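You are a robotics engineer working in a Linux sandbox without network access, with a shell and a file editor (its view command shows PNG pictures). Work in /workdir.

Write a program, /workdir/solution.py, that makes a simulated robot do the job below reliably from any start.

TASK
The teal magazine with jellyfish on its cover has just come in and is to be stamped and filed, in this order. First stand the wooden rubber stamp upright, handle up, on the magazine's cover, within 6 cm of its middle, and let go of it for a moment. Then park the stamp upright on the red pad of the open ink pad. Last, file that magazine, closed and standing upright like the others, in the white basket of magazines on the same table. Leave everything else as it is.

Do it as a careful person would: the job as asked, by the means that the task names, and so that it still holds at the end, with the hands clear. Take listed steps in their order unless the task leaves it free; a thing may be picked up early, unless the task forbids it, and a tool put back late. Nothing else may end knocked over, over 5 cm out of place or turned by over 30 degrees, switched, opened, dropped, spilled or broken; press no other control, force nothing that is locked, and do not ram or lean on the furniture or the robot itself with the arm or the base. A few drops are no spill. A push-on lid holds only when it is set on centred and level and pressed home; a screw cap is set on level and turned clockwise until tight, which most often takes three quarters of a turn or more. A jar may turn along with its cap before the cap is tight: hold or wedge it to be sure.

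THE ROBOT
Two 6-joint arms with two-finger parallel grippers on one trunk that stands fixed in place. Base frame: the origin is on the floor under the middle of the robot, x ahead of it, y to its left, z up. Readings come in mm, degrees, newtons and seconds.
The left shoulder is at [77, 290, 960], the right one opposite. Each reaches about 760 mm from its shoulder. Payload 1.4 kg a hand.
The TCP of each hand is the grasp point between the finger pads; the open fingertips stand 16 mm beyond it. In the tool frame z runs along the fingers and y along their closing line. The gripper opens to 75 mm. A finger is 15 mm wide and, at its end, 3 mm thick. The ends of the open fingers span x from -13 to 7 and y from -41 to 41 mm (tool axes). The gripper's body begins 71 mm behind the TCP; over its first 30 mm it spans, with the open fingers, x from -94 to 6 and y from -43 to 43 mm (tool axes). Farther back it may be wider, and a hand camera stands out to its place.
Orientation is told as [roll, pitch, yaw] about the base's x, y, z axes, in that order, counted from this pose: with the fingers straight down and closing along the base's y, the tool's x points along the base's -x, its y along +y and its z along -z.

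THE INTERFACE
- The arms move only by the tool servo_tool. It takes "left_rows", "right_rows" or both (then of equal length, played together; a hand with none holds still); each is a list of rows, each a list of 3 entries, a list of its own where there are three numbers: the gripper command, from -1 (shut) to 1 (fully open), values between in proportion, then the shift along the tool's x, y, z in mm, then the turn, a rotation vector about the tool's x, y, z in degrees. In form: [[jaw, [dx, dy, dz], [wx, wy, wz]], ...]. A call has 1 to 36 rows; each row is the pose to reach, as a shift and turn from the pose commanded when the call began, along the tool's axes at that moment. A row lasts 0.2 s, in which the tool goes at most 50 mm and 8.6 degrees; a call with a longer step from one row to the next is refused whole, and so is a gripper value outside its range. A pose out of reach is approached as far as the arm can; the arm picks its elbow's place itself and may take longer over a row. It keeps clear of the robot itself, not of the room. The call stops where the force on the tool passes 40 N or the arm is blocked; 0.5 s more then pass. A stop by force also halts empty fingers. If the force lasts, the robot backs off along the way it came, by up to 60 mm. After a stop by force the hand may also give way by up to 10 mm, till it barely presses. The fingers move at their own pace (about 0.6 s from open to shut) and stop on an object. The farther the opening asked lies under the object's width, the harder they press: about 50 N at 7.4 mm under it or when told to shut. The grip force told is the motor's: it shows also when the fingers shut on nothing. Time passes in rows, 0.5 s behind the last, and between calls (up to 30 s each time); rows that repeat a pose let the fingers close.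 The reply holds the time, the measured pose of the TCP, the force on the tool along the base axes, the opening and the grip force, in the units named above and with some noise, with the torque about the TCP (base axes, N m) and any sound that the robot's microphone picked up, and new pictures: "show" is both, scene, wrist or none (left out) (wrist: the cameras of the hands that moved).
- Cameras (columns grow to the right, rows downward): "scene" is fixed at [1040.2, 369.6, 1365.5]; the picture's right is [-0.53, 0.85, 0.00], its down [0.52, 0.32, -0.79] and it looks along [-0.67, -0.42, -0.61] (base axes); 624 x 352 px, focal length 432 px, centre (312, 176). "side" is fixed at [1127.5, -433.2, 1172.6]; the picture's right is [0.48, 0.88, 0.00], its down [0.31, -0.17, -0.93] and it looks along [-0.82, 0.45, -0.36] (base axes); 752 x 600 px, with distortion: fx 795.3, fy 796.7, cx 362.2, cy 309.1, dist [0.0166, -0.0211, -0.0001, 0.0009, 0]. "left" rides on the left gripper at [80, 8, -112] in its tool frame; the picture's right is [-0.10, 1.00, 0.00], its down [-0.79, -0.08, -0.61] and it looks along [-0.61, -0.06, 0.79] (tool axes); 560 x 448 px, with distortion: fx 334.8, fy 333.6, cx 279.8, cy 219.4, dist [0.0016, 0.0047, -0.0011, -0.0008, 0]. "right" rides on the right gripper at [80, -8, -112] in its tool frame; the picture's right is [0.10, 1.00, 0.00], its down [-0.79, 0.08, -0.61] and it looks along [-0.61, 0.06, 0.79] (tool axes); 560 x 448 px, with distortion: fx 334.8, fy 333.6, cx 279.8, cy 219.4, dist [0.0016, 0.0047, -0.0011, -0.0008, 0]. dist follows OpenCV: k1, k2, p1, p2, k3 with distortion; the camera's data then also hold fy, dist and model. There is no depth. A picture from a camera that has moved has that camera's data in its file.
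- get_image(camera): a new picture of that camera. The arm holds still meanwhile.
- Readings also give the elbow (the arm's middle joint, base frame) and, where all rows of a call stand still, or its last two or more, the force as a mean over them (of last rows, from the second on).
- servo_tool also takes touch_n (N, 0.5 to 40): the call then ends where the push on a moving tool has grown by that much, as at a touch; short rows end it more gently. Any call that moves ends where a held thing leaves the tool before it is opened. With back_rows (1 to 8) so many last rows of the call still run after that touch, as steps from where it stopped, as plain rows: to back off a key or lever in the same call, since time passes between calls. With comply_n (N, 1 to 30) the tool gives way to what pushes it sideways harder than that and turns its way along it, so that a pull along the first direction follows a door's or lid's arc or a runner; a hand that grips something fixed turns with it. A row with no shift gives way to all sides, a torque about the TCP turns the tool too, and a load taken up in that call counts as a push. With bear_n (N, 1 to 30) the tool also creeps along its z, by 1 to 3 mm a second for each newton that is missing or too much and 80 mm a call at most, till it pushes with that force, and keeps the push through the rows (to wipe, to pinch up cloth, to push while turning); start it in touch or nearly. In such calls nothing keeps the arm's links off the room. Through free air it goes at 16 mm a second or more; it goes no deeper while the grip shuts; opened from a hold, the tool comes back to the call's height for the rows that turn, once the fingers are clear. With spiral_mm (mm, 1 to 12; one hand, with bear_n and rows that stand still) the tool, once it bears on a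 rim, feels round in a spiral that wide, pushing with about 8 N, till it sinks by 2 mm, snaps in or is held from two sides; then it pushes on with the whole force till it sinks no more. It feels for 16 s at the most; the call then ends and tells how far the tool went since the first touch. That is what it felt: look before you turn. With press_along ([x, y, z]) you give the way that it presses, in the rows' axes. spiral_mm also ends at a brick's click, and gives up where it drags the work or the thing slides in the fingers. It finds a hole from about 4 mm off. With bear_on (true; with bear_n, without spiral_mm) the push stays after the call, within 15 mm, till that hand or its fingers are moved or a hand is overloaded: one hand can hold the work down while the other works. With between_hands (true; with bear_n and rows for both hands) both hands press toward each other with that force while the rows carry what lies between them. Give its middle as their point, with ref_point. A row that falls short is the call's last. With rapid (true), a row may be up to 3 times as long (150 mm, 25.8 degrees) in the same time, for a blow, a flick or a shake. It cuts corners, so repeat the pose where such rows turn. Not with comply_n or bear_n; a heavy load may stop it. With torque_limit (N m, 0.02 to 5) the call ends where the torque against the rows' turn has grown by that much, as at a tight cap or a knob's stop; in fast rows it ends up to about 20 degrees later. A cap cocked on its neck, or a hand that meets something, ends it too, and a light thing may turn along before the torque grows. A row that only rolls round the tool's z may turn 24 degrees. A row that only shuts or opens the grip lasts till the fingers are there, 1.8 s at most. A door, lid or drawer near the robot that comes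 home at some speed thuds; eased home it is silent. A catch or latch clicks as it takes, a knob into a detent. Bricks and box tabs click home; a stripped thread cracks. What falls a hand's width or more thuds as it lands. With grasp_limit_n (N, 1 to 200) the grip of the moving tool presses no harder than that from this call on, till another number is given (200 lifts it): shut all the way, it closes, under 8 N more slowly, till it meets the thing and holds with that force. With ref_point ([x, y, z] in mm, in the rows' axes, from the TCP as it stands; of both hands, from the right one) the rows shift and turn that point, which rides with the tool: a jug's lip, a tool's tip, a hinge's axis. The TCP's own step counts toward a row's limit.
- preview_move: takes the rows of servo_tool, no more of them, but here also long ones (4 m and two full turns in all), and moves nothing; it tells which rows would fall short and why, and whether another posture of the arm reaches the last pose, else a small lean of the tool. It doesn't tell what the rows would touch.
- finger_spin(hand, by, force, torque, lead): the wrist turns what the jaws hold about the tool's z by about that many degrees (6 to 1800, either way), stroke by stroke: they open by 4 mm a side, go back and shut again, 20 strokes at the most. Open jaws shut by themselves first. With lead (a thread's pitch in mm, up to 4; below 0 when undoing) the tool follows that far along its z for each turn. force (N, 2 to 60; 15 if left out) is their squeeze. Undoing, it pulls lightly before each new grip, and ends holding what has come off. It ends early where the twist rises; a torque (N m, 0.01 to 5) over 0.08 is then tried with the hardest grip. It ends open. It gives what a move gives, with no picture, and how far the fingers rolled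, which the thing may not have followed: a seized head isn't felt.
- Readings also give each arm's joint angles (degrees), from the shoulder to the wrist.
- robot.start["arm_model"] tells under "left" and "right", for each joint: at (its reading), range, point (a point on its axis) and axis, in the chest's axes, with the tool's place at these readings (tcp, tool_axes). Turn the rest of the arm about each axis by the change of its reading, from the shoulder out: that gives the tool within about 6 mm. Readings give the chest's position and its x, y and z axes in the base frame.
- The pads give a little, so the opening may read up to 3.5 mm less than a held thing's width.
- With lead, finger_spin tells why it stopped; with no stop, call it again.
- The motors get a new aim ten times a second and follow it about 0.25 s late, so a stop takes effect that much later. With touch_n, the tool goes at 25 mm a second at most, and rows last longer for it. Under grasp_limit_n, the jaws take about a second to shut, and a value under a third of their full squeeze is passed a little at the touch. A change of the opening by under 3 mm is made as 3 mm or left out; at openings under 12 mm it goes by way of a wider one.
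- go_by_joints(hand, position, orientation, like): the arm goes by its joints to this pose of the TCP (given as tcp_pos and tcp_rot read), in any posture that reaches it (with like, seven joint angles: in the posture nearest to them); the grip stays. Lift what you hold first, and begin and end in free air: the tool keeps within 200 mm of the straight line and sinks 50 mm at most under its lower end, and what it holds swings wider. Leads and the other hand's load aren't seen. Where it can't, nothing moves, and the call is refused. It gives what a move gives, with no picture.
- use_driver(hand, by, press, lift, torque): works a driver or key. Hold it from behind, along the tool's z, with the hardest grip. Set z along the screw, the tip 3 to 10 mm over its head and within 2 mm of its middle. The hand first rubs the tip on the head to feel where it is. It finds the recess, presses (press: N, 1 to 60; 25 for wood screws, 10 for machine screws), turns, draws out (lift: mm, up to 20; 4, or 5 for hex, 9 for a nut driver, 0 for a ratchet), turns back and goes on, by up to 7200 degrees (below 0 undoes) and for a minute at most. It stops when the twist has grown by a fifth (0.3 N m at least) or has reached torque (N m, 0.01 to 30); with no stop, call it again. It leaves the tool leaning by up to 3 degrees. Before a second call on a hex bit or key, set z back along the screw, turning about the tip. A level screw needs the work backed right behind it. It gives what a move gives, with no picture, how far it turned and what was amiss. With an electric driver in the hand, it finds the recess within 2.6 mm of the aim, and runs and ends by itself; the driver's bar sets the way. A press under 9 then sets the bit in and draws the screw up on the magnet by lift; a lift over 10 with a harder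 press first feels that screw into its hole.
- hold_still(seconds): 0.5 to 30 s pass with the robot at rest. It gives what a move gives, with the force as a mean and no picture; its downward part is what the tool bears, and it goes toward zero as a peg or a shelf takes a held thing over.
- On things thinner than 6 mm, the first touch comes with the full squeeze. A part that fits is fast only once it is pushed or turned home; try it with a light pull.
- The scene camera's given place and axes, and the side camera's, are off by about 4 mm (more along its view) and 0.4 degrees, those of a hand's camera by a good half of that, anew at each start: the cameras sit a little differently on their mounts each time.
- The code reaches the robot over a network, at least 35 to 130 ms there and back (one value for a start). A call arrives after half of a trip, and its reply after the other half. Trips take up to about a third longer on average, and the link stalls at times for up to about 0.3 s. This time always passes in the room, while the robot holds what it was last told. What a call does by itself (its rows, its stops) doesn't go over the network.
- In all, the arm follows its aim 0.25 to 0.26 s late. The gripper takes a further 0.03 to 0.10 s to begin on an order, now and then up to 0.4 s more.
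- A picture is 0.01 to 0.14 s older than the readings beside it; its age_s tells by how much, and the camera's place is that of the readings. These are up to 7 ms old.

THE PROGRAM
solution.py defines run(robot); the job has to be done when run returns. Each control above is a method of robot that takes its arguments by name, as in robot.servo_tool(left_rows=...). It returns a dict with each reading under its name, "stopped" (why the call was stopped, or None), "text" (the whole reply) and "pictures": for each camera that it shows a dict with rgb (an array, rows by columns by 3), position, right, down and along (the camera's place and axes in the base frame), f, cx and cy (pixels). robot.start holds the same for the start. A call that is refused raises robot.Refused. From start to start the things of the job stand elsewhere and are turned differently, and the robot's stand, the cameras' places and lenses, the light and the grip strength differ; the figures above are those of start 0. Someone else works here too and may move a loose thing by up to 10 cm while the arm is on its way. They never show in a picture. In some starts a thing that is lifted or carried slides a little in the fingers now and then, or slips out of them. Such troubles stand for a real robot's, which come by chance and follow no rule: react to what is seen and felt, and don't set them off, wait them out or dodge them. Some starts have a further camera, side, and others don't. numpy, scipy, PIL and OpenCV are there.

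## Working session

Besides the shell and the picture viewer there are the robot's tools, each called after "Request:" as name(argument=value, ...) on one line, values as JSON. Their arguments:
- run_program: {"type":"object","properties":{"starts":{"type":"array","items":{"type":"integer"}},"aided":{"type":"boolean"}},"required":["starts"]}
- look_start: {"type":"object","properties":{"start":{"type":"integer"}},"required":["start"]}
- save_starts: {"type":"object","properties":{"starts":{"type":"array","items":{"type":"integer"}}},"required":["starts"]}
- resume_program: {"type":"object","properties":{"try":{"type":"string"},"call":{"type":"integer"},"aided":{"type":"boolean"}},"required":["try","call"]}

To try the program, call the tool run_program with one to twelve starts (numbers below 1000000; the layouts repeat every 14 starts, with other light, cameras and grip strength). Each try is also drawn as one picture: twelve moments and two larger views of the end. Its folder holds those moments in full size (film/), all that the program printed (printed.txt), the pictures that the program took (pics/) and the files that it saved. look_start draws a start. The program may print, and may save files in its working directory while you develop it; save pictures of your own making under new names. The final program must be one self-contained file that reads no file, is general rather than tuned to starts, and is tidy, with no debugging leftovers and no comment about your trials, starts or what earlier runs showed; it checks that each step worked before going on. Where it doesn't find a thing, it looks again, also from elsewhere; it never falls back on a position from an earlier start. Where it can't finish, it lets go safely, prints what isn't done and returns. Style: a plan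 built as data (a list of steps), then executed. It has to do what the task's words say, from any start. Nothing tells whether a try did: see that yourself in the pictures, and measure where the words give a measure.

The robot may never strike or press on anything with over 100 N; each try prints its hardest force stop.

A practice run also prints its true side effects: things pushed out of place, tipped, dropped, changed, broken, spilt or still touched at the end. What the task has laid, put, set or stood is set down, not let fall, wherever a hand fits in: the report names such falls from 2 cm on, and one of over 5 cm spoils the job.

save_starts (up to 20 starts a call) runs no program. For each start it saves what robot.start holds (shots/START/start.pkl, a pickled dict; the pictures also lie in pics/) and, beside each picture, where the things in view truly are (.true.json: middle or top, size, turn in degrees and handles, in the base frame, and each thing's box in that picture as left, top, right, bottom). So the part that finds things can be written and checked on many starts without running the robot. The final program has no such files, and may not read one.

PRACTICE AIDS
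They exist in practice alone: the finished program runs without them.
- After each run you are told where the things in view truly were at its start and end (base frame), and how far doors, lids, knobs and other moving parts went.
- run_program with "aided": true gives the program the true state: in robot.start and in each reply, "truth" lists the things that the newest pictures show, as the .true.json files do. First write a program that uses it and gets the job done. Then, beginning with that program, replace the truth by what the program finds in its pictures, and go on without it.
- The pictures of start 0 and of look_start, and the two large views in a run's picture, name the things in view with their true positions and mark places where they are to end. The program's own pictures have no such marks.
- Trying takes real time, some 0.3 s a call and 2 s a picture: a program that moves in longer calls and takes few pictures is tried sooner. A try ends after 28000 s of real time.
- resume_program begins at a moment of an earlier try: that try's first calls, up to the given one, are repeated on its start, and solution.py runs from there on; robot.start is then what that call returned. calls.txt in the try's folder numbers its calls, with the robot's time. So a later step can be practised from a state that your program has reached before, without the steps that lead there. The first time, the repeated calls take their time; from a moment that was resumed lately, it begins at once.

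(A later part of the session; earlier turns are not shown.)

```bash
cd /workdir/dev && cat p3_vision.py
```

```text
# ---------------------------------------------------------------- pictures

class View:
    """A picture with its camera's data, and for each thing a map of how much a pixel looks like it."""

    def __init__(self, camera, picture, casts):
        self.camera = camera
        axes = np.transpose([picture["right"], picture["down"], picture["along"]])
        self.told = pose(spin(turn_of(axes)), picture["position"])
        self.focal = np.array([picture["f"], picture.get("fy", picture["f"])])
        self.centre = np.array([picture["cx"], picture["cy"]])
        self.lens = picture.get("dist", np.zeros(5))
        self.size = np.array(picture["rgb"].shape[1::-1])
        logs = np.log(cv2.GaussianBlur(picture["rgb"].astype(np.float32), (0, 0), 0.7) + 10)
        cast = casts.setdefault(camera, np.median((logs - logs[..., 1:2]).reshape(-1, 3), 0))
        r, g, b = np.moveaxis(logs - cast, -1, 0)
        teal = np.clip(np.minimum(g - r, b - r) / 0.25, 0, 1)
        white = np.clip(2 - np.hypot(b - r - 0.03, g - r + 0.02) / 0.08, 0, 1)
        red = np.clip((r - g - 0.8 * abs(g - b) - 0.1) / 0.55, 0, 1)
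        wood = np.clip(np.minimum(r - g - 0.04, g - b) / 0.22, 0, 1)
        self.colours = {"magazine": teal, "basket": np.ones_like(g), "tray": teal, "pad": red, "stamp": wood}
        self.maps = {
            "magazine": [1.6 * np.clip(b - r, 0, 0.7), -0.7 * g, 0.35 * g],
            "basket": [1.5 * b + 2 * np.clip(b + r - 2 * g, -0.1, 0.06), white],
            "tray": [np.clip(g - r, 0, 0.18) * 2 + np.clip(b - r, 0, 0.18) * 2],
            "pad": [red],
            "stamp": [wood],
        }

    def pixels(self, points):
        """Where points in the camera's frame are seen."""
        flat = points[..., :2] / np.maximum(points[..., 2:], 1)
        x, y = np.moveaxis(np.clip(flat, -2, 2), -1, 0)
        k1, k2, p1, p2, k3 = self.lens
        r2 = np.minimum(x * x + y * y, 2)
        radial = 1 + r2 * (k1 + r2 * (k2 + r2 * k3))
        bent = np.stack([2 * p1 * x * y + p2 * (r2 + 2 * x * x),
                         2 * p2 * x * y + p1 * (r2 + 2 * y * y)], -1)
        return (flat * radial[..., None] + bent) * self.focal + self.centre

    def holds(self, pixels, border=3):
        return np.all((pixels > border) & (pixels < self.size - 1 - border), -1)


def sample(image, pixels):
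    """An image's values at pixels given as an array of any shape."""
    flat = pixels.reshape(-1, 2).astype(np.float32)
    rows = np.pad(flat, ((0, 1024 - len(flat) % 1024), (0, 0))).reshape(-1, 1024, 2)
    values = cv2.remap(image, rows, None, cv2.INTER_LINEAR, borderMode=cv2.BORDER_REPLICATE)
    return values.ravel()[:len(flat)].reshape(pixels.shape[:-1])


def contrast(maps, pixels, reach, is_tube):
    """How much the best of the maps falls outward across an outline.  For a tube: how much
    the first map falls to both sides, where the second tells that the colour is right."""
    if not is_tube:
        return np.max([sample(image, pixels - reach) - sample(image, pixels + reach) for image in maps], 0)
    inner, middle, outer = (sample(maps[0], pixels + k * reach) for k in (-1, 0, 1))
    return (middle - (inner + outer) / 2 - 0.45 * abs(inner - outer)) * sample(maps[1], pixels)


def outline(shape, view, seen_from):
    """Points along a shape's silhouette, in its own frame, and their outward normals in the picture."""
    hulls, points, normals = [], [], []
    for part in shape.parts:
        ahead = place(seen_from, part)
        eye = inverse(seen_from)[:3, 3]
        axis = unit(part.mean(0) - eye)
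        across = unit(np.cross(axis, [0.36, 0.48, 0.8]))
        rays = (part - eye) / np.maximum((part - eye) @ axis, 1)[:, None]
        flat = rays @ np.transpose([across, np.cross(axis, across)])
        corners = part[cv2.convexHull(flat.astype(np.float32), returnPoints=False)[:, 0]]
        corners = np.vstack([corners, corners[:1]])
        along = np.r_[0, np.cumsum(norm(np.diff(corners, axis=0)))]
        marks = np.arange(shape.spacing / 2, along[-1], shape.spacing)
        here, onward = (np.transpose([np.interp(at, along, c) for c in corners.T])
                        for at in (marks, marks + 0.5))
        pixels = view.pixels(place(seen_from, here))
        normal = unit((view.pixels(place(seen_from, onward)) - pixels) @ [[0, -1], [1, 0]])
        inward = view.pixels(place(seen_from, here + 0.01 * (part.mean(0) - here))) - pixels
        hulls.append(cv2.convexHull(view.pixels(ahead).astype(np.float32)))
        points.append(here)
        normals.append(normal * -np.sign(np.sum(normal * inward, -1, keepdims=True)))
    for i, here in enumerate(points):
        pixels = view.pixels(place(seen_from, here))
        free = [all(cv2.pointPolygonTest(hull, tuple(pixel), True) < 0
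                    for hull in hulls[:i] + hulls[i + 1:]) for pixel in pixels]
        points[i], normals[i] = here[free], normals[i][free]
    return np.vstack(points), np.vstack(normals)


# ---------------------------------------------------------------- the estimate

def spread(shift, angle):
    return np.array([shift] * 3 + [angle] * 3, float)


def level_spread(shift, angle):
    """The uncertainty of a thing that lies flat on its support."""
    return np.array([shift, shift, 0.4, 0.1, 0.1, angle])


Marks = namedtuple("Marks", "name points normals scale")     # scale: pixels per mm


class World:
    """A Kalman filter over the things' poses and the errors of cameras and joints.

    Each block of its state is a small correction: to a thing's anchor (a pose over the
    table, or in the hand that holds it), to a camera's place, to an arm's joint readings,
    and ("play") to a hand's pose in its present posture.
    """

    PLAY = spread(2.5, 0.35)

    def __init__(self, start):
        self.links = {side: Linkage(start, side) for side in SIDES}
        priors = {"table": np.array([3.0]), "scene": spread(5, 0.4)}
        priors.update({name: np.zeros(6) for name in SHAPES})
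        for side in SIDES:
            priors.update({side + " mount": spread(2.5, 0.3), side + " joints": spread(3, 3),
                           side + " play": self.PLAY})
        ends = np.cumsum([len(prior) for prior in priors.values()])
        self.block = {key: slice(end - len(priors[key]), end) for key, end in zip(priors, ends)}
        self.state = np.zeros(ends[-1])
        self.cov = np.diag(np.concatenate(list(priors.values())) ** 2)
        self.anchor, self.holder, self.casts = {}, {}, {}
        self.q, self.told, self.opening = {}, {}, {}
        self.random = np.random.default_rng(0)
        self.take_readings(start)
        self.mount = {side: inverse(self.told[side]) @ self.view(side, start).told for side in SIDES}
        for side in SIDES:
            self.expect_small_shifts(side)

    # -- the robot

    def take_readings(self, reply):
        for side in SIDES:
            if side + "_tcp_pos" not in reply:
                continue
            turned = Rotation.from_euler("xyz", reply[side + "_tcp_rot"], degrees=True).as_matrix()
            told = pose(turned @ DOWN, reply[side + "_tcp_pos"])
            if side in self.told:
                moved = norm(between(self.told[side], told) * [1, 1, 1, 4, 4, 4])
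                self.fade(side + " play", np.exp(-moved / 200), self.PLAY)
            self.told[side], self.opening[side] = told, reply[side + "_width"]
            self.q[side] = np.array(reply[side + "_joint angles"])[self.links[side].used]

    def expect_small_shifts(self, side):
        """The joints' errors turn the hand by degrees but shift it by millimetres only."""
        rates = self.rates(lambda state: self.hand(side, state)[..., :3, 3])
        gain = self.cov @ rates.T @ np.linalg.inv(rates @ self.cov @ rates.T + 10 ** 2 * np.eye(3))
        self.cov = self.cov - gain @ rates @ self.cov

    def part(self, key, state=None):
        return (self.state if state is None else state)[..., self.block[key]]

    def hand(self, side, state=None):
        """The true pose of a hand."""
        links, q = self.links[side], self.q[side]
        error = links.forward(q + self.part(side + " joints", state)) @ inverse(links.forward(q))
        return nudged(error @ self.told[side], self.part(side + " play", state))

    def arm_balls(self, side):
        joints = self.q[side] + self.part(side + " joints")
        return np.vstack([carried(self.hand(side), hand_balls(self.opening[side])),
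                          self.links[side].balls(joints)])

    def view(self, camera, reply):
        return View(camera, reply["pictures"][camera], self.casts)

    def eye(self, view, state=None):
        """The true pose of a picture's camera."""
        side = view.camera
        if side not in SIDES:
            return nudged(view.told, self.part(side, state))
        return self.hand(side, state) @ nudged(self.mount[side], self.part(side + " mount", state))

    # -- the things

    def table(self, state=None):
        return TABLE + self.part("table", state)

    def at(self, name, state=None):
        """The pose of a thing."""
        own = nudged(self.anchor[name], self.part(name, state))
        if name in self.holder:
            return self.hand(self.holder[name], state) @ own
        return shifted(own, self.table(state) * Z)

    def put(self, name, where, uncertainty, holder=None):
        """Start a thing's estimate anew, at rest or in a hand."""
        self.holder.pop(name, None)
        if holder:
            self.holder[name] = holder
        self.anchor[name] = (inverse(self.hand(holder)) @ where if holder
                             else shifted(where, -self.table() * Z))
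        self.fade(name, 0, uncertainty)

    def forget(self, name):
        self.anchor.pop(name, None)
        self.holder.pop(name, None)

    def fade(self, key, kept, uncertainty):
        """Keep only a share of what is known about a block; the rest is uncertain again."""
        block = self.block[key]
        self.state[block] *= kept
        self.cov[block] *= kept
        self.cov[:, block] *= kept
        self.loosen(key, np.sqrt(1 - kept ** 2) * uncertainty)

    def loosen(self, key, uncertainty):
        self.cov[self.block[key], self.block[key]] += np.diag(uncertainty ** 2)

    def allow_slip(self, name, uncertainty):
        """A held thing may have slid, and turned about the TCP, by this much along the tool's axes."""
        own = nudged(self.anchor[name], self.part(name))
        twists = np.eye(6)
        twists[3:, :3] = np.radians(np.cross(np.eye(3), own[:3, 3]))
        self.cov[self.block[name], self.block[name]] += twists.T @ np.diag(uncertainty ** 2) @ twists

    def support(self, points):
        """The height of the surface that a small thing would stand on at these points."""
        height = np.zeros(points.shape[:-1]) + self.table()
        for name, half_x, half_y, top in SURFACES:
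            if name in self.anchor and name not in self.holder and lean(self.at(name)) < 10:
                inside = to_rectangle(place(inverse(self.at(name)), points), half_x, half_y) < 0
                height = np.where(inside, self.at(name)[2, 3] + top, height)
        return height

    def distance(self, points, without=()):
        """The distance from points to the nearest of the known things."""
        out = np.full(points.shape[:-1], 1e3)
        for name in self.anchor:
            if name not in without:
                out = np.minimum(out, SHAPES[name].solid(place(inverse(self.at(name)), points)))
        return out

    def saved(self):
        return self.state.copy(), self.cov.copy(), dict(self.anchor), dict(self.holder)

    def restore(self, saved):
        self.state, self.cov, self.anchor, self.holder = (item.copy() for item in saved)

    # -- fitting pictures

    def rates(self, function):
        """The derivative of a function of the state; its last axis runs along the state."""
        values = function(self.state + np.vstack([np.zeros(len(self.state)), 0.05 * np.eye(len(self.state))]))
        return np.moveaxis(values[1:] - values[0], 0, -1) / 0.05

    def project(self, view, name, points, state=None):
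        return view.pixels(place(inverse(self.eye(view, state)) @ self.at(name, state), points))

    def unscreened(self, eyes, name, points):
        """Which of a thing's points (in the base frame) no other thing hides from the eyes."""
        length, ray = norm(points - eyes), unit(points - eyes)
        gone, nearest = np.full(length.shape, 6.0), np.full(length.shape, 1e3)
        for _ in range(30):
            probes = points - ray * gone[..., None]
            room = self.distance(probes, [name])
            if name == "basket":
                room = np.minimum(room, to_issues(place(inverse(self.at(name)), probes)))
            nearest = np.minimum(nearest, room - np.minimum(0.05 * gone, 3))
            gone = np.minimum(gone + np.maximum(room, 3), length)
        return nearest > 0

    def in_sight(self, view, name, points):
        """Which of a thing's points (in the base frame) no arm and no other thing hides."""
        eye = self.eye(view)[:3, 3]
        balls = np.vstack([self.arm_balls(side) for side in SIDES]) - [*eye, 0]
        balls = balls[norm(balls[:, :3]) > balls[:, 3] + 25]
        along = unit(points - eye) @ balls[:, :3].T
        aside = np.sqrt(np.maximum(norm(balls[:, :3]) ** 2 - along ** 2, 0))
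        hidden = (along > 0) & (along < norm(points - eye)[:, None] + 3) & (aside < balls[:, 3] + 3)
        return ~hidden.any(1) & self.unscreened(eye, name, points)

    def marks(self, view, name):
        """The part of a thing's outline that should show in a picture."""
        seen_from = inverse(self.eye(view)) @ self.at(name)
        points, normals = outline(SHAPES[name], view, seen_from)
        ahead = place(seen_from, points)
        keep = (ahead[:, 2] > 40) & view.holds(view.pixels(ahead))
        if name in FLAT:
            keep &= -unit(ahead) @ seen_from[:3, 2] > 0.25
        keep &= self.in_sight(view, name, place(self.at(name), points))
        return Marks(name, points[keep], normals[keep], view.focal[0] / ahead[keep, 2])

    def coarse_score(self, view, marks, pixels, blur):
        """How well each of several placings of an outline meets a blurred picture."""
        tube = SHAPES[marks.name].tube
        maps = [cv2.GaussianBlur(image, (0, 0), blur) for image in view.maps[marks.name]]
        reach = marks.normals * np.hypot(0.8 * tube * marks.scale, 1.7 * blur)[..., None]
        return np.clip(contrast(maps, pixels, reach, tube), -0.05, 0.2 if tube else 0.5)

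    def search(self, view, names):
        """Move the state, within its uncertainty, to where the outlines meet the picture best."""
        marks = [self.marks(view, name) for name in names]
        pixels = [self.project(view, m.name, m.points) for m in marks]
        rates = [self.rates(lambda s, m=m: self.project(view, m.name, m.points, s)) for m in marks]
        values, vectors = np.linalg.eigh(self.cov)
        root = vectors * np.sqrt(np.maximum(values, 0))
        moves = np.vstack(rates).reshape(-1, len(root)) @ root
        if not len(moves):
            return
        _, sizes, ways = np.linalg.svd(moves / np.sqrt(len(moves) / 2), full_matrices=False)
        if sizes[0] < 1.5:
            return
        basis = root @ ways[sizes > 0.7].T
        tries, width = self.random.normal(size=(2500, basis.shape[1])), 1.0
        tries[0] = 0
        for blur in np.geomspace(np.clip(sizes[0] / 4, 1, 5), 1, 5):
            score = -0.15 * np.sum(tries ** 2, 1)
            for m, where, rate in zip(marks, pixels, rates):
                moved = where + np.moveaxis(rate @ basis @ tries.T, -1, 0)
                score += np.sum(self.coarse_score(view, m, moved, blur) * view.holds(moved), 1)
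            best, width = tries[np.argsort(-score)[:25]], width * 0.42
            tries = np.vstack([best, np.repeat(best, 40, 0)
                               + width * self.random.normal(size=(1000, basis.shape[1]))])
        self.state = self.state + basis @ best[0]

    def edges(self, view, marks, span):
        """For each mark, how far outward its edge lies (pixels), and whether there is one."""
        tube = SHAPES[marks.name].tube
        pixels = self.project(view, marks.name, marks.points)
        steps = np.linspace(-1, 1, 25) * (span * np.maximum(1, marks.scale / 1.5))[:, None]
        reach = marks.normals * np.maximum(1.5, (0.8 * tube or 1.0) * marks.scale)[:, None]
        strength = np.mean([contrast(view.maps[marks.name],
                                     (pixels + aside * marks.normals[:, ::-1] * [1, -1])[:, None]
                                     + steps[..., None] * marks.normals[:, None], reach[:, None], tube)
                            for aside in (-1.5, 0, 1.5)], 0)
        rows, peak = np.arange(len(pixels)), np.argmax(strength, 1)
        inner = np.clip(peak, 1, 23)
        a, b, c = (strength[rows, inner + k] for k in (-1, 0, 1))
        finer = np.clip((a - c) / np.minimum(2 * (a - 2 * b + c), -1e-6), -1, 1)
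        offset = steps[rows, inner] + finer * (steps[:, 1] - steps[:, 0])
        return offset, (peak == inner) & (b > (0.07 if tube else 0.15))

    def fit(self, view, names):
        """Update the estimate with a picture.  Gives, for each thing, how many of its marks
        should show and what share of them was met."""
        prior, shares = self.state, {}
        self.search(view, names)
        for span in (6, 5, 4, 3, 3, 3):
            weighted = [np.zeros((0, len(prior) + 1))]
            for name in names:
                marks = self.marks(view, name)
                offset, found = self.edges(view, marks, span)
                noise = np.hypot(0.5, (1.2 if SHAPES[name].tube else 0.5) * marks.scale)
                swell = np.clip(np.median(offset[found]), -1, 1) if found.any() else 0
                miss = (offset - swell) / noise
                shares[name] = (len(found), np.sum(found & (abs(miss) < np.maximum(2.2, 1.7 / noise))) / max(len(found), 1))
                rates = self.rates(lambda state: self.project(view, name, marks.points, state))
                rates = np.einsum("mi,mik->mk", marks.normals, rates)
                weight = found / (2.5 * noise) / np.hypot(1, miss * 3 / span)
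                rows = np.column_stack([rates, offset + rates @ (self.state - prior)]) * weight[:, None]
                # Blur swells or shrinks a whole outline by about a pixel: that tells little.
                common = unit(weight)
                weighted.append(rows - (1 - 1 / np.hypot(1, norm(weight))) * np.outer(common, common @ rows))
            rows, misses = np.hsplit(np.vstack(weighted), [-1])
            cov = np.linalg.solve(np.eye(len(prior)) + self.cov @ rows.T @ rows, self.cov)
            self.state = prior + cov @ rows.T @ misses[:, 0]
        self.cov = (cov + cov.T) / 2
        return shares

    def observe(self, view, names=None):
        """Use a picture for the things that are where they were.  Gives the names of those
        that were seen, and of those that should have been but were not."""
        names = [name for name in names or SHAPES if name in self.anchor]
        before, missing = self.saved(), []
        while names:
            shares = self.fit(view, names)
            worst = min(names, key=lambda name: shares[name][1] - ENOUGH[name] if shares[name][0] else 1)
            count, share = shares[worst]
            if not count or share >= ENOUGH[worst]:
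                return [name for name in names if shares[name][0] >= FEWEST], missing
            missing += [worst] * (count >= FEWEST)
            names.remove(worst)
            self.restore(before)
        return [], missing

    def guesses(self, view, name, rest, yaws, near, radius):
        """The likeliest few poses of a thing that rests in one way within a radius of a point."""
        shape, seen_from = SHAPES[name], inverse(self.eye(view))
        step = 7 if shape.radius < 60 else 10
        x, y = combinations(np.arange(250 + shape.radius, 780, step), np.arange(-580, 580, step))
        spots = np.stack([x, y, 0 * x + self.table()], -1)
        spots = spots[norm(spots[:, :2] - near[:2]) < radius]
        if name == "stamp":
            spots[:, 2] = self.support(spots)
        middle = place(rest, shape.parts[-1]).mean(0)
        inside = place(seen_from, spots[:, None] + middle + circle(0.5 * shape.radius, 0))
        pixels = view.pixels(inside)
        shown = view.holds(pixels) & (inside[..., 2] > 60)
        colour = np.sum(sample(view.colours[name], pixels) * shown, 1) / np.maximum(shown.sum(1), 1)
        spots, scored = spots[colour > 0.3], []
        for yaw in yaws if len(spots) else []:
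            poses = pose(turn(Z, yaw), spots) @ rest
            points, tangent = self.ring(view, name, poses[np.argmax(colour[colour > 0.3])])
            ahead = place(seen_from @ poses, points)
            pixels = view.pixels(ahead)
            onward = view.pixels(place(seen_from @ poses, points + tangent))
            marks = Marks(name, points, unit((onward - pixels) @ [[0, -1], [1, 0]]),
                          view.focal[0] / np.maximum(ahead[..., 2], 60))
            blur = max(1, 0.3 * step * np.median(marks.scale))
            score = self.coarse_score(view, marks, pixels, blur) * view.holds(pixels)
            if name == "tray" and "magazine" in self.anchor:
                lid = self.project(view, "magazine", rectangle(HALF_WIDTH + 8, HALF_HEIGHT + 8, 0))
                score *= sample(cv2.fillConvexPoly(np.ones(view.size[::-1]), lid.astype(np.int32), 0), pixels)
            if name == "basket":
                score *= points[:, 1] < 45      # the issues hide the rest of the rim
            score = score.mean(1)
            scored += [(score[i], poses[i]) for i in np.argsort(-score)[:40]]
        out = []
        for _, guess in sorted(scored, key=lambda pair: -pair[0]):
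            if len(out) < 7 and all(norm(between(guess, other)) > 20 + 0.4 * shape.radius for other in out):
                out.append(guess)
        return out

    def ring(self, view, name, where):
        """At most 50 points of a thing's outline, each with its direction in the thing's frame."""
        seen_from = inverse(self.eye(view)) @ where
        points, normals = outline(SHAPES[name], view, seen_from)
        pick = np.unique(np.linspace(0, len(points) - 1, 50).astype(int))
        points, normals = points[pick], normals[pick]
        ahead = place(seen_from, points)
        slopes = np.stack([view.pixels(ahead + seen_from[:3, i]) - view.pixels(ahead) for i in range(3)], -1)
        if name not in ("stamp", "tray"):
            slopes[..., 2] = 0
        return points, unit((np.linalg.pinv(slopes) @ (normals @ [[0, 1], [-1, 0]])[..., None])[..., 0])

    def find(self, view, name, near=np.zeros(3), radius=np.inf, strictly=False):
        """Seek a thing at rest in a picture; True if it was found."""
        before, best, outcome = self.saved(), 0, None
        for rest, yaws in SHAPES[name].rests:
            for guess in self.guesses(view, name, rest, yaws, near, radius):
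                self.put(name, guess, level_spread(10, 8))
                count, share = self.fit(view, [name])[name]
                merit = share - 3 / max(count, 1) - 0.1 * strictly - 0.1 * (lean(rest) > 0)
                if count >= 2 * FEWEST and merit > max(best, ENOUGH[name]):
                    self.loosen(name, level_spread(1.5, 150 / SHAPES[name].radius))
                    best, outcome = merit, self.saved()
                self.restore(before)
            if best > 0.85:
                break
        self.restore(outcome or before)
        return outcome is not None


FLAT = ("magazine", "basket", "pad")    # their outlines tell nothing at a grazing angle
FEWEST = 12                             # marks that must show for a thing to count as in view
ENOUGH = {"magazine": 0.58, "basket": 0.6, "tray": 0.5, "pad": 0.65, "stamp": 0.55}
```

```bash
cd /workdir/dev && cat p4_motion.py
```

```text
# ---------------------------------------------------------------- moving

FAST, STEADY, SLOW = (40, 6), (22, 4), (7, 1.5)         # mm and degrees a row, at the most
FRICTION = np.array([0.15, 0.4, 0.2, 0.2, 0.2, 0.2])     # how far each joint trails its aim
SAFE, ROOMY = 10.0, 25.0                                # the least clearance on a way; beyond this none is better
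FREELY = np.array([12, 15, 15, 25, 20, 30])             # how widely detours are sought, by joint


def to_trunk(p):
    return overlap(p[..., 0] - 170, p[..., 2] - 860)


def jaw_for(opening):
    return 2 * opening / FULL_OPENING - 1


def polyline(corners, count):
    """So many points to each leg of a path of joint angles, the first corner left out."""
    t = np.linspace(0, 1, count + 1)[1:, None]
    legs = corners[..., :-1, None, :] * (1 - t) + corners[..., 1:, None, :] * t
    return legs.reshape(corners.shape[:-2] + (-1, 6))


class Arm:
    """Moves one arm in the estimated world.  Its joint angles are the true ones."""

    def __init__(self, robot, world, side):
        self.robot, self.world, self.side, self.links = robot, world, side, world.links[side]
        self.way = np.zeros(6)          # which way each joint moved last
        self.jaw = 1.0

    @property
    def hand(self):
        return self.world.hand(self.side)

    @property
    def joints(self):
        return self.world.q[self.side] + self.world.part(self.side + " joints")

    @property
    def opening(self):
        return self.world.opening[self.side]

    @property
    def held(self):
        return next((name for name, side in self.world.holder.items() if side == self.side), None)

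    def grip(self):
        """The held thing's pose in the hand."""
        return inverse(self.hand) @ self.world.at(self.held)

    def load(self):
        return carried(self.grip(), SHAPES[self.held].balls) if self.held else np.zeros((0, 4))

    # -- planning

    def clearance(self, q, opening, load=np.zeros((0, 4)), without=(), others=True):
        """How far the arm and its load keep from the things, the table, the trunk and the other arm."""
        own, links = np.vstack([hand_balls(opening), load]), self.links.balls(q)
        balls = np.concatenate([carried(self.links.forward(q), own), links], -2)
        points, radii = balls[..., :3], balls[..., 3]
        room = np.minimum(self.world.distance(points, [self.held, *without]), points[..., 2] - self.world.table())
        room[..., :-7] = np.minimum(room[..., :-7], to_trunk(points[..., :-7, :]) - 10)
        room = (room - radii).min(-1)
        if others:
            other = self.world.arm_balls(SIDES[self.side == "left"])
            gaps = cKDTree(other[:, :3]).query(points[..., ::3, :])[0] - radii[..., ::3]
            room = np.minimum(room, gaps.min(-1) - 70)
        return room

    def rate(self, poses, opening, others=False, **how):
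        """For each pose, the least of its clearance and its joints' margin; far below 0 out of reach."""
        q, reached = self.links.solve(poses)
        value = np.full(reached.shape, -99.0)
        if not reached.any():
            return value
        value[reached] = np.minimum(self.clearance(q[reached], opening, others=others, **how),
                                    2 * self.links.margin(q[reached]))
        return np.minimum(value, ROOMY)

    def route(self, goal):
        """A short path with good clearance from the present joint angles to the goal."""
        start, opening, load = self.joints, self.opening, self.load()
        ends = np.array([start, goal])
        room_at_ends = self.clearance(ends, opening, load)

        def costs(vias, count):
            """For each path its cost, and whether it is safe; near tight ends less room will do."""
            first, last = (np.broadcast_to(end, (len(vias), 1, 6)) for end in ends)
            corners = np.concatenate([first, vias, last], 1)
            paths = polyline(corners, count)
            room, hands = self.clearance(paths, opening, load), self.links.forward(paths)
            gone = apart(hands[..., None, :, :], self.links.forward(ends))
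            lack = np.minimum((room_at_ends + 0.15 * gone).min(-1), ROOMY) - room
            safe = np.all(room > np.minimum((room_at_ends - 3 + 0.1 * gone).min(-1), SAFE), 1)
            length = norm(np.diff(corners, axis=1) / FREELY).sum(1)
            length += norm(np.diff(hands[..., :3, 3], axis=1)).sum(1) / 100
            return np.maximum(lack, 0).max(1), length + 20 * ~safe, safe, paths

        best = np.array([[(2 * start + goal) / 3, (start + 2 * goal) / 3]])
        for number, width in enumerate((1.0, 0.6, 0.35, 0.2, 1.5, 0.7, 0.35, 0.2, 2.0, 1.0, 0.5, 0.25, 0.15, 0)):
            lack, length, safe, paths = costs(best, 24)
            pick = np.argmin(lack + length)
            if safe[pick] and (lack[pick] < {0: 2, 4: 3, 8: 7}.get(number, 0) or not width):
                return paths[pick]
            tries = np.repeat(best, 90 // len(best), 0)
            tries = tries + width * FREELY * (self.world.random.normal(size=(len(tries), 1, 6))
                                              + 0.6 * self.world.random.normal(size=tries.shape))
            tries = np.clip(np.vstack([best, tries]), self.links.low + 5, self.links.high - 5)
            best = tries[np.argsort(sum(costs(tries, 10)[:2]))[:6]]
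        raise Trouble("there is no free way for the %s arm" % self.side)

    # -- acting

    def servo(self, rows, **options):
        reply = self.robot.servo_tool(**{self.side + "_rows": rows}, **options)
        self.world.take_readings(reply)
        return reply

    def set_jaw(self, opening, force=200, rows=4):
        """Open the fingers that wide; 0 shuts them on what is between."""
        self.jaw = jaw_for(opening)
        self.servo([[self.jaw, [0, 0, 0], [0, 0, 0]]] * rows, grasp_limit_n=force)

    def follow(self, path, pace, opening=None):
        """Go through the joint angles of a path, aiming ahead of them by the joints' friction.
        The fingers go to the opening meanwhile, if one is given."""
        jaws = [self.jaw, self.jaw if opening is None else jaw_for(opening)]
        here, offsets = self.world.q[self.side], self.world.part(self.side + " joints")
        aims = [here + self.way * FRICTION]
        for reading in path - offsets:
            moves = abs(reading - here) > 0.08
            self.way = np.where(moves, np.sign(reading - here), self.way)
            here = np.where(moves, reading, here)
            aims.append(here + self.way * FRICTION)
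        poses = self.links.forward(np.array(aims))
        steps = between(poses[:-1], poses[1:])
        time = np.r_[0, np.cumsum(np.maximum(norm(steps[:, :3]) / pace[0], norm(steps[:, 3:]) / pace[1]) + 1e-6)]
        for first, last in pairs(np.linspace(0, time[-1], 2 + int(time[-1] / 20))):
            t = np.linspace(0, 1, 3 + int(1.5 * (last - first)))
            eased = first + (last - first) * t * t * (3 - 2 * t)
            poses = self.links.forward(np.transpose([np.interp(eased, time, aim) for aim in np.transpose(aims)]))
            rows = [[float(jaw), p[:3, 3].tolist(), turn_of(p[:3, :3]).tolist()]
                    for jaw, p in zip(np.interp(eased[1:], time[[0, -1]], jaws), inverse(poses[0]) @ poses[1:])]
            self.jaw = rows[-1][0]
            reply = self.servo(rows + rows[-1:])
            if reply["stopped"]:
                raise Trouble("the %s arm was stopped: %s" % (self.side, reply["stopped"]))
        if abs(self.world.q[self.side] - here).max() > 5:
            raise Trouble("the %s arm fell short of its aim" % self.side)

    def glide(self, *targets, pace=SLOW, opening=None):
        """Move the hand in straight lines through the target poses."""
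        hand = self.hand
        error = between(hand, self.links.forward(self.joints))
        poses = np.concatenate([nudged(a, np.linspace(0, 1, 13)[1:, None] * between(a, b))
                                for a, b in pairs([hand, *targets])])
        path, reached = self.links.solve(nudged(poses, error), self.joints)
        if not reached.all():
            raise Trouble("the %s arm can't reach there" % self.side)
        self.follow(path, pace, opening)

    def settle(self, target, within=2.5):
        """Glide to a pose and correct until the hand has come to rest on it."""
        for _ in range(3):
            if norm(between(self.hand, target) * [1, 1, 1, 1.5, 1.5, 1.5]) < within:
                break
            self.glide(target)

    def travel(self, target, pace=FAST):
        """Take the hand to a pose by a free way."""
        goal, reached = self.links.solve(target)
        if not reached:
            raise Trouble("the %s arm can't reach there" % self.side)
        self.follow(self.route(goal), pace)

    def retreat(self):
        """Draw the hand out of a tight place, in a straight line."""
        if self.clearance(self.joints, self.opening, self.load()) > 15:
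            return
        back = -self.hand[:3, 2]
        ways = unit(np.array([back, back * [1, 1, 0], back + Z, Z]))
        poses = shifted(self.hand, np.arange(10, 61, 10)[:, None, None] * ways)
        value = self.rate(poses, self.opening, load=self.load())
        best = np.argmax(value.min(0) + value.mean(0))
        if value[:, best].min() > -50:
            self.glide(poses[-1, best])
```

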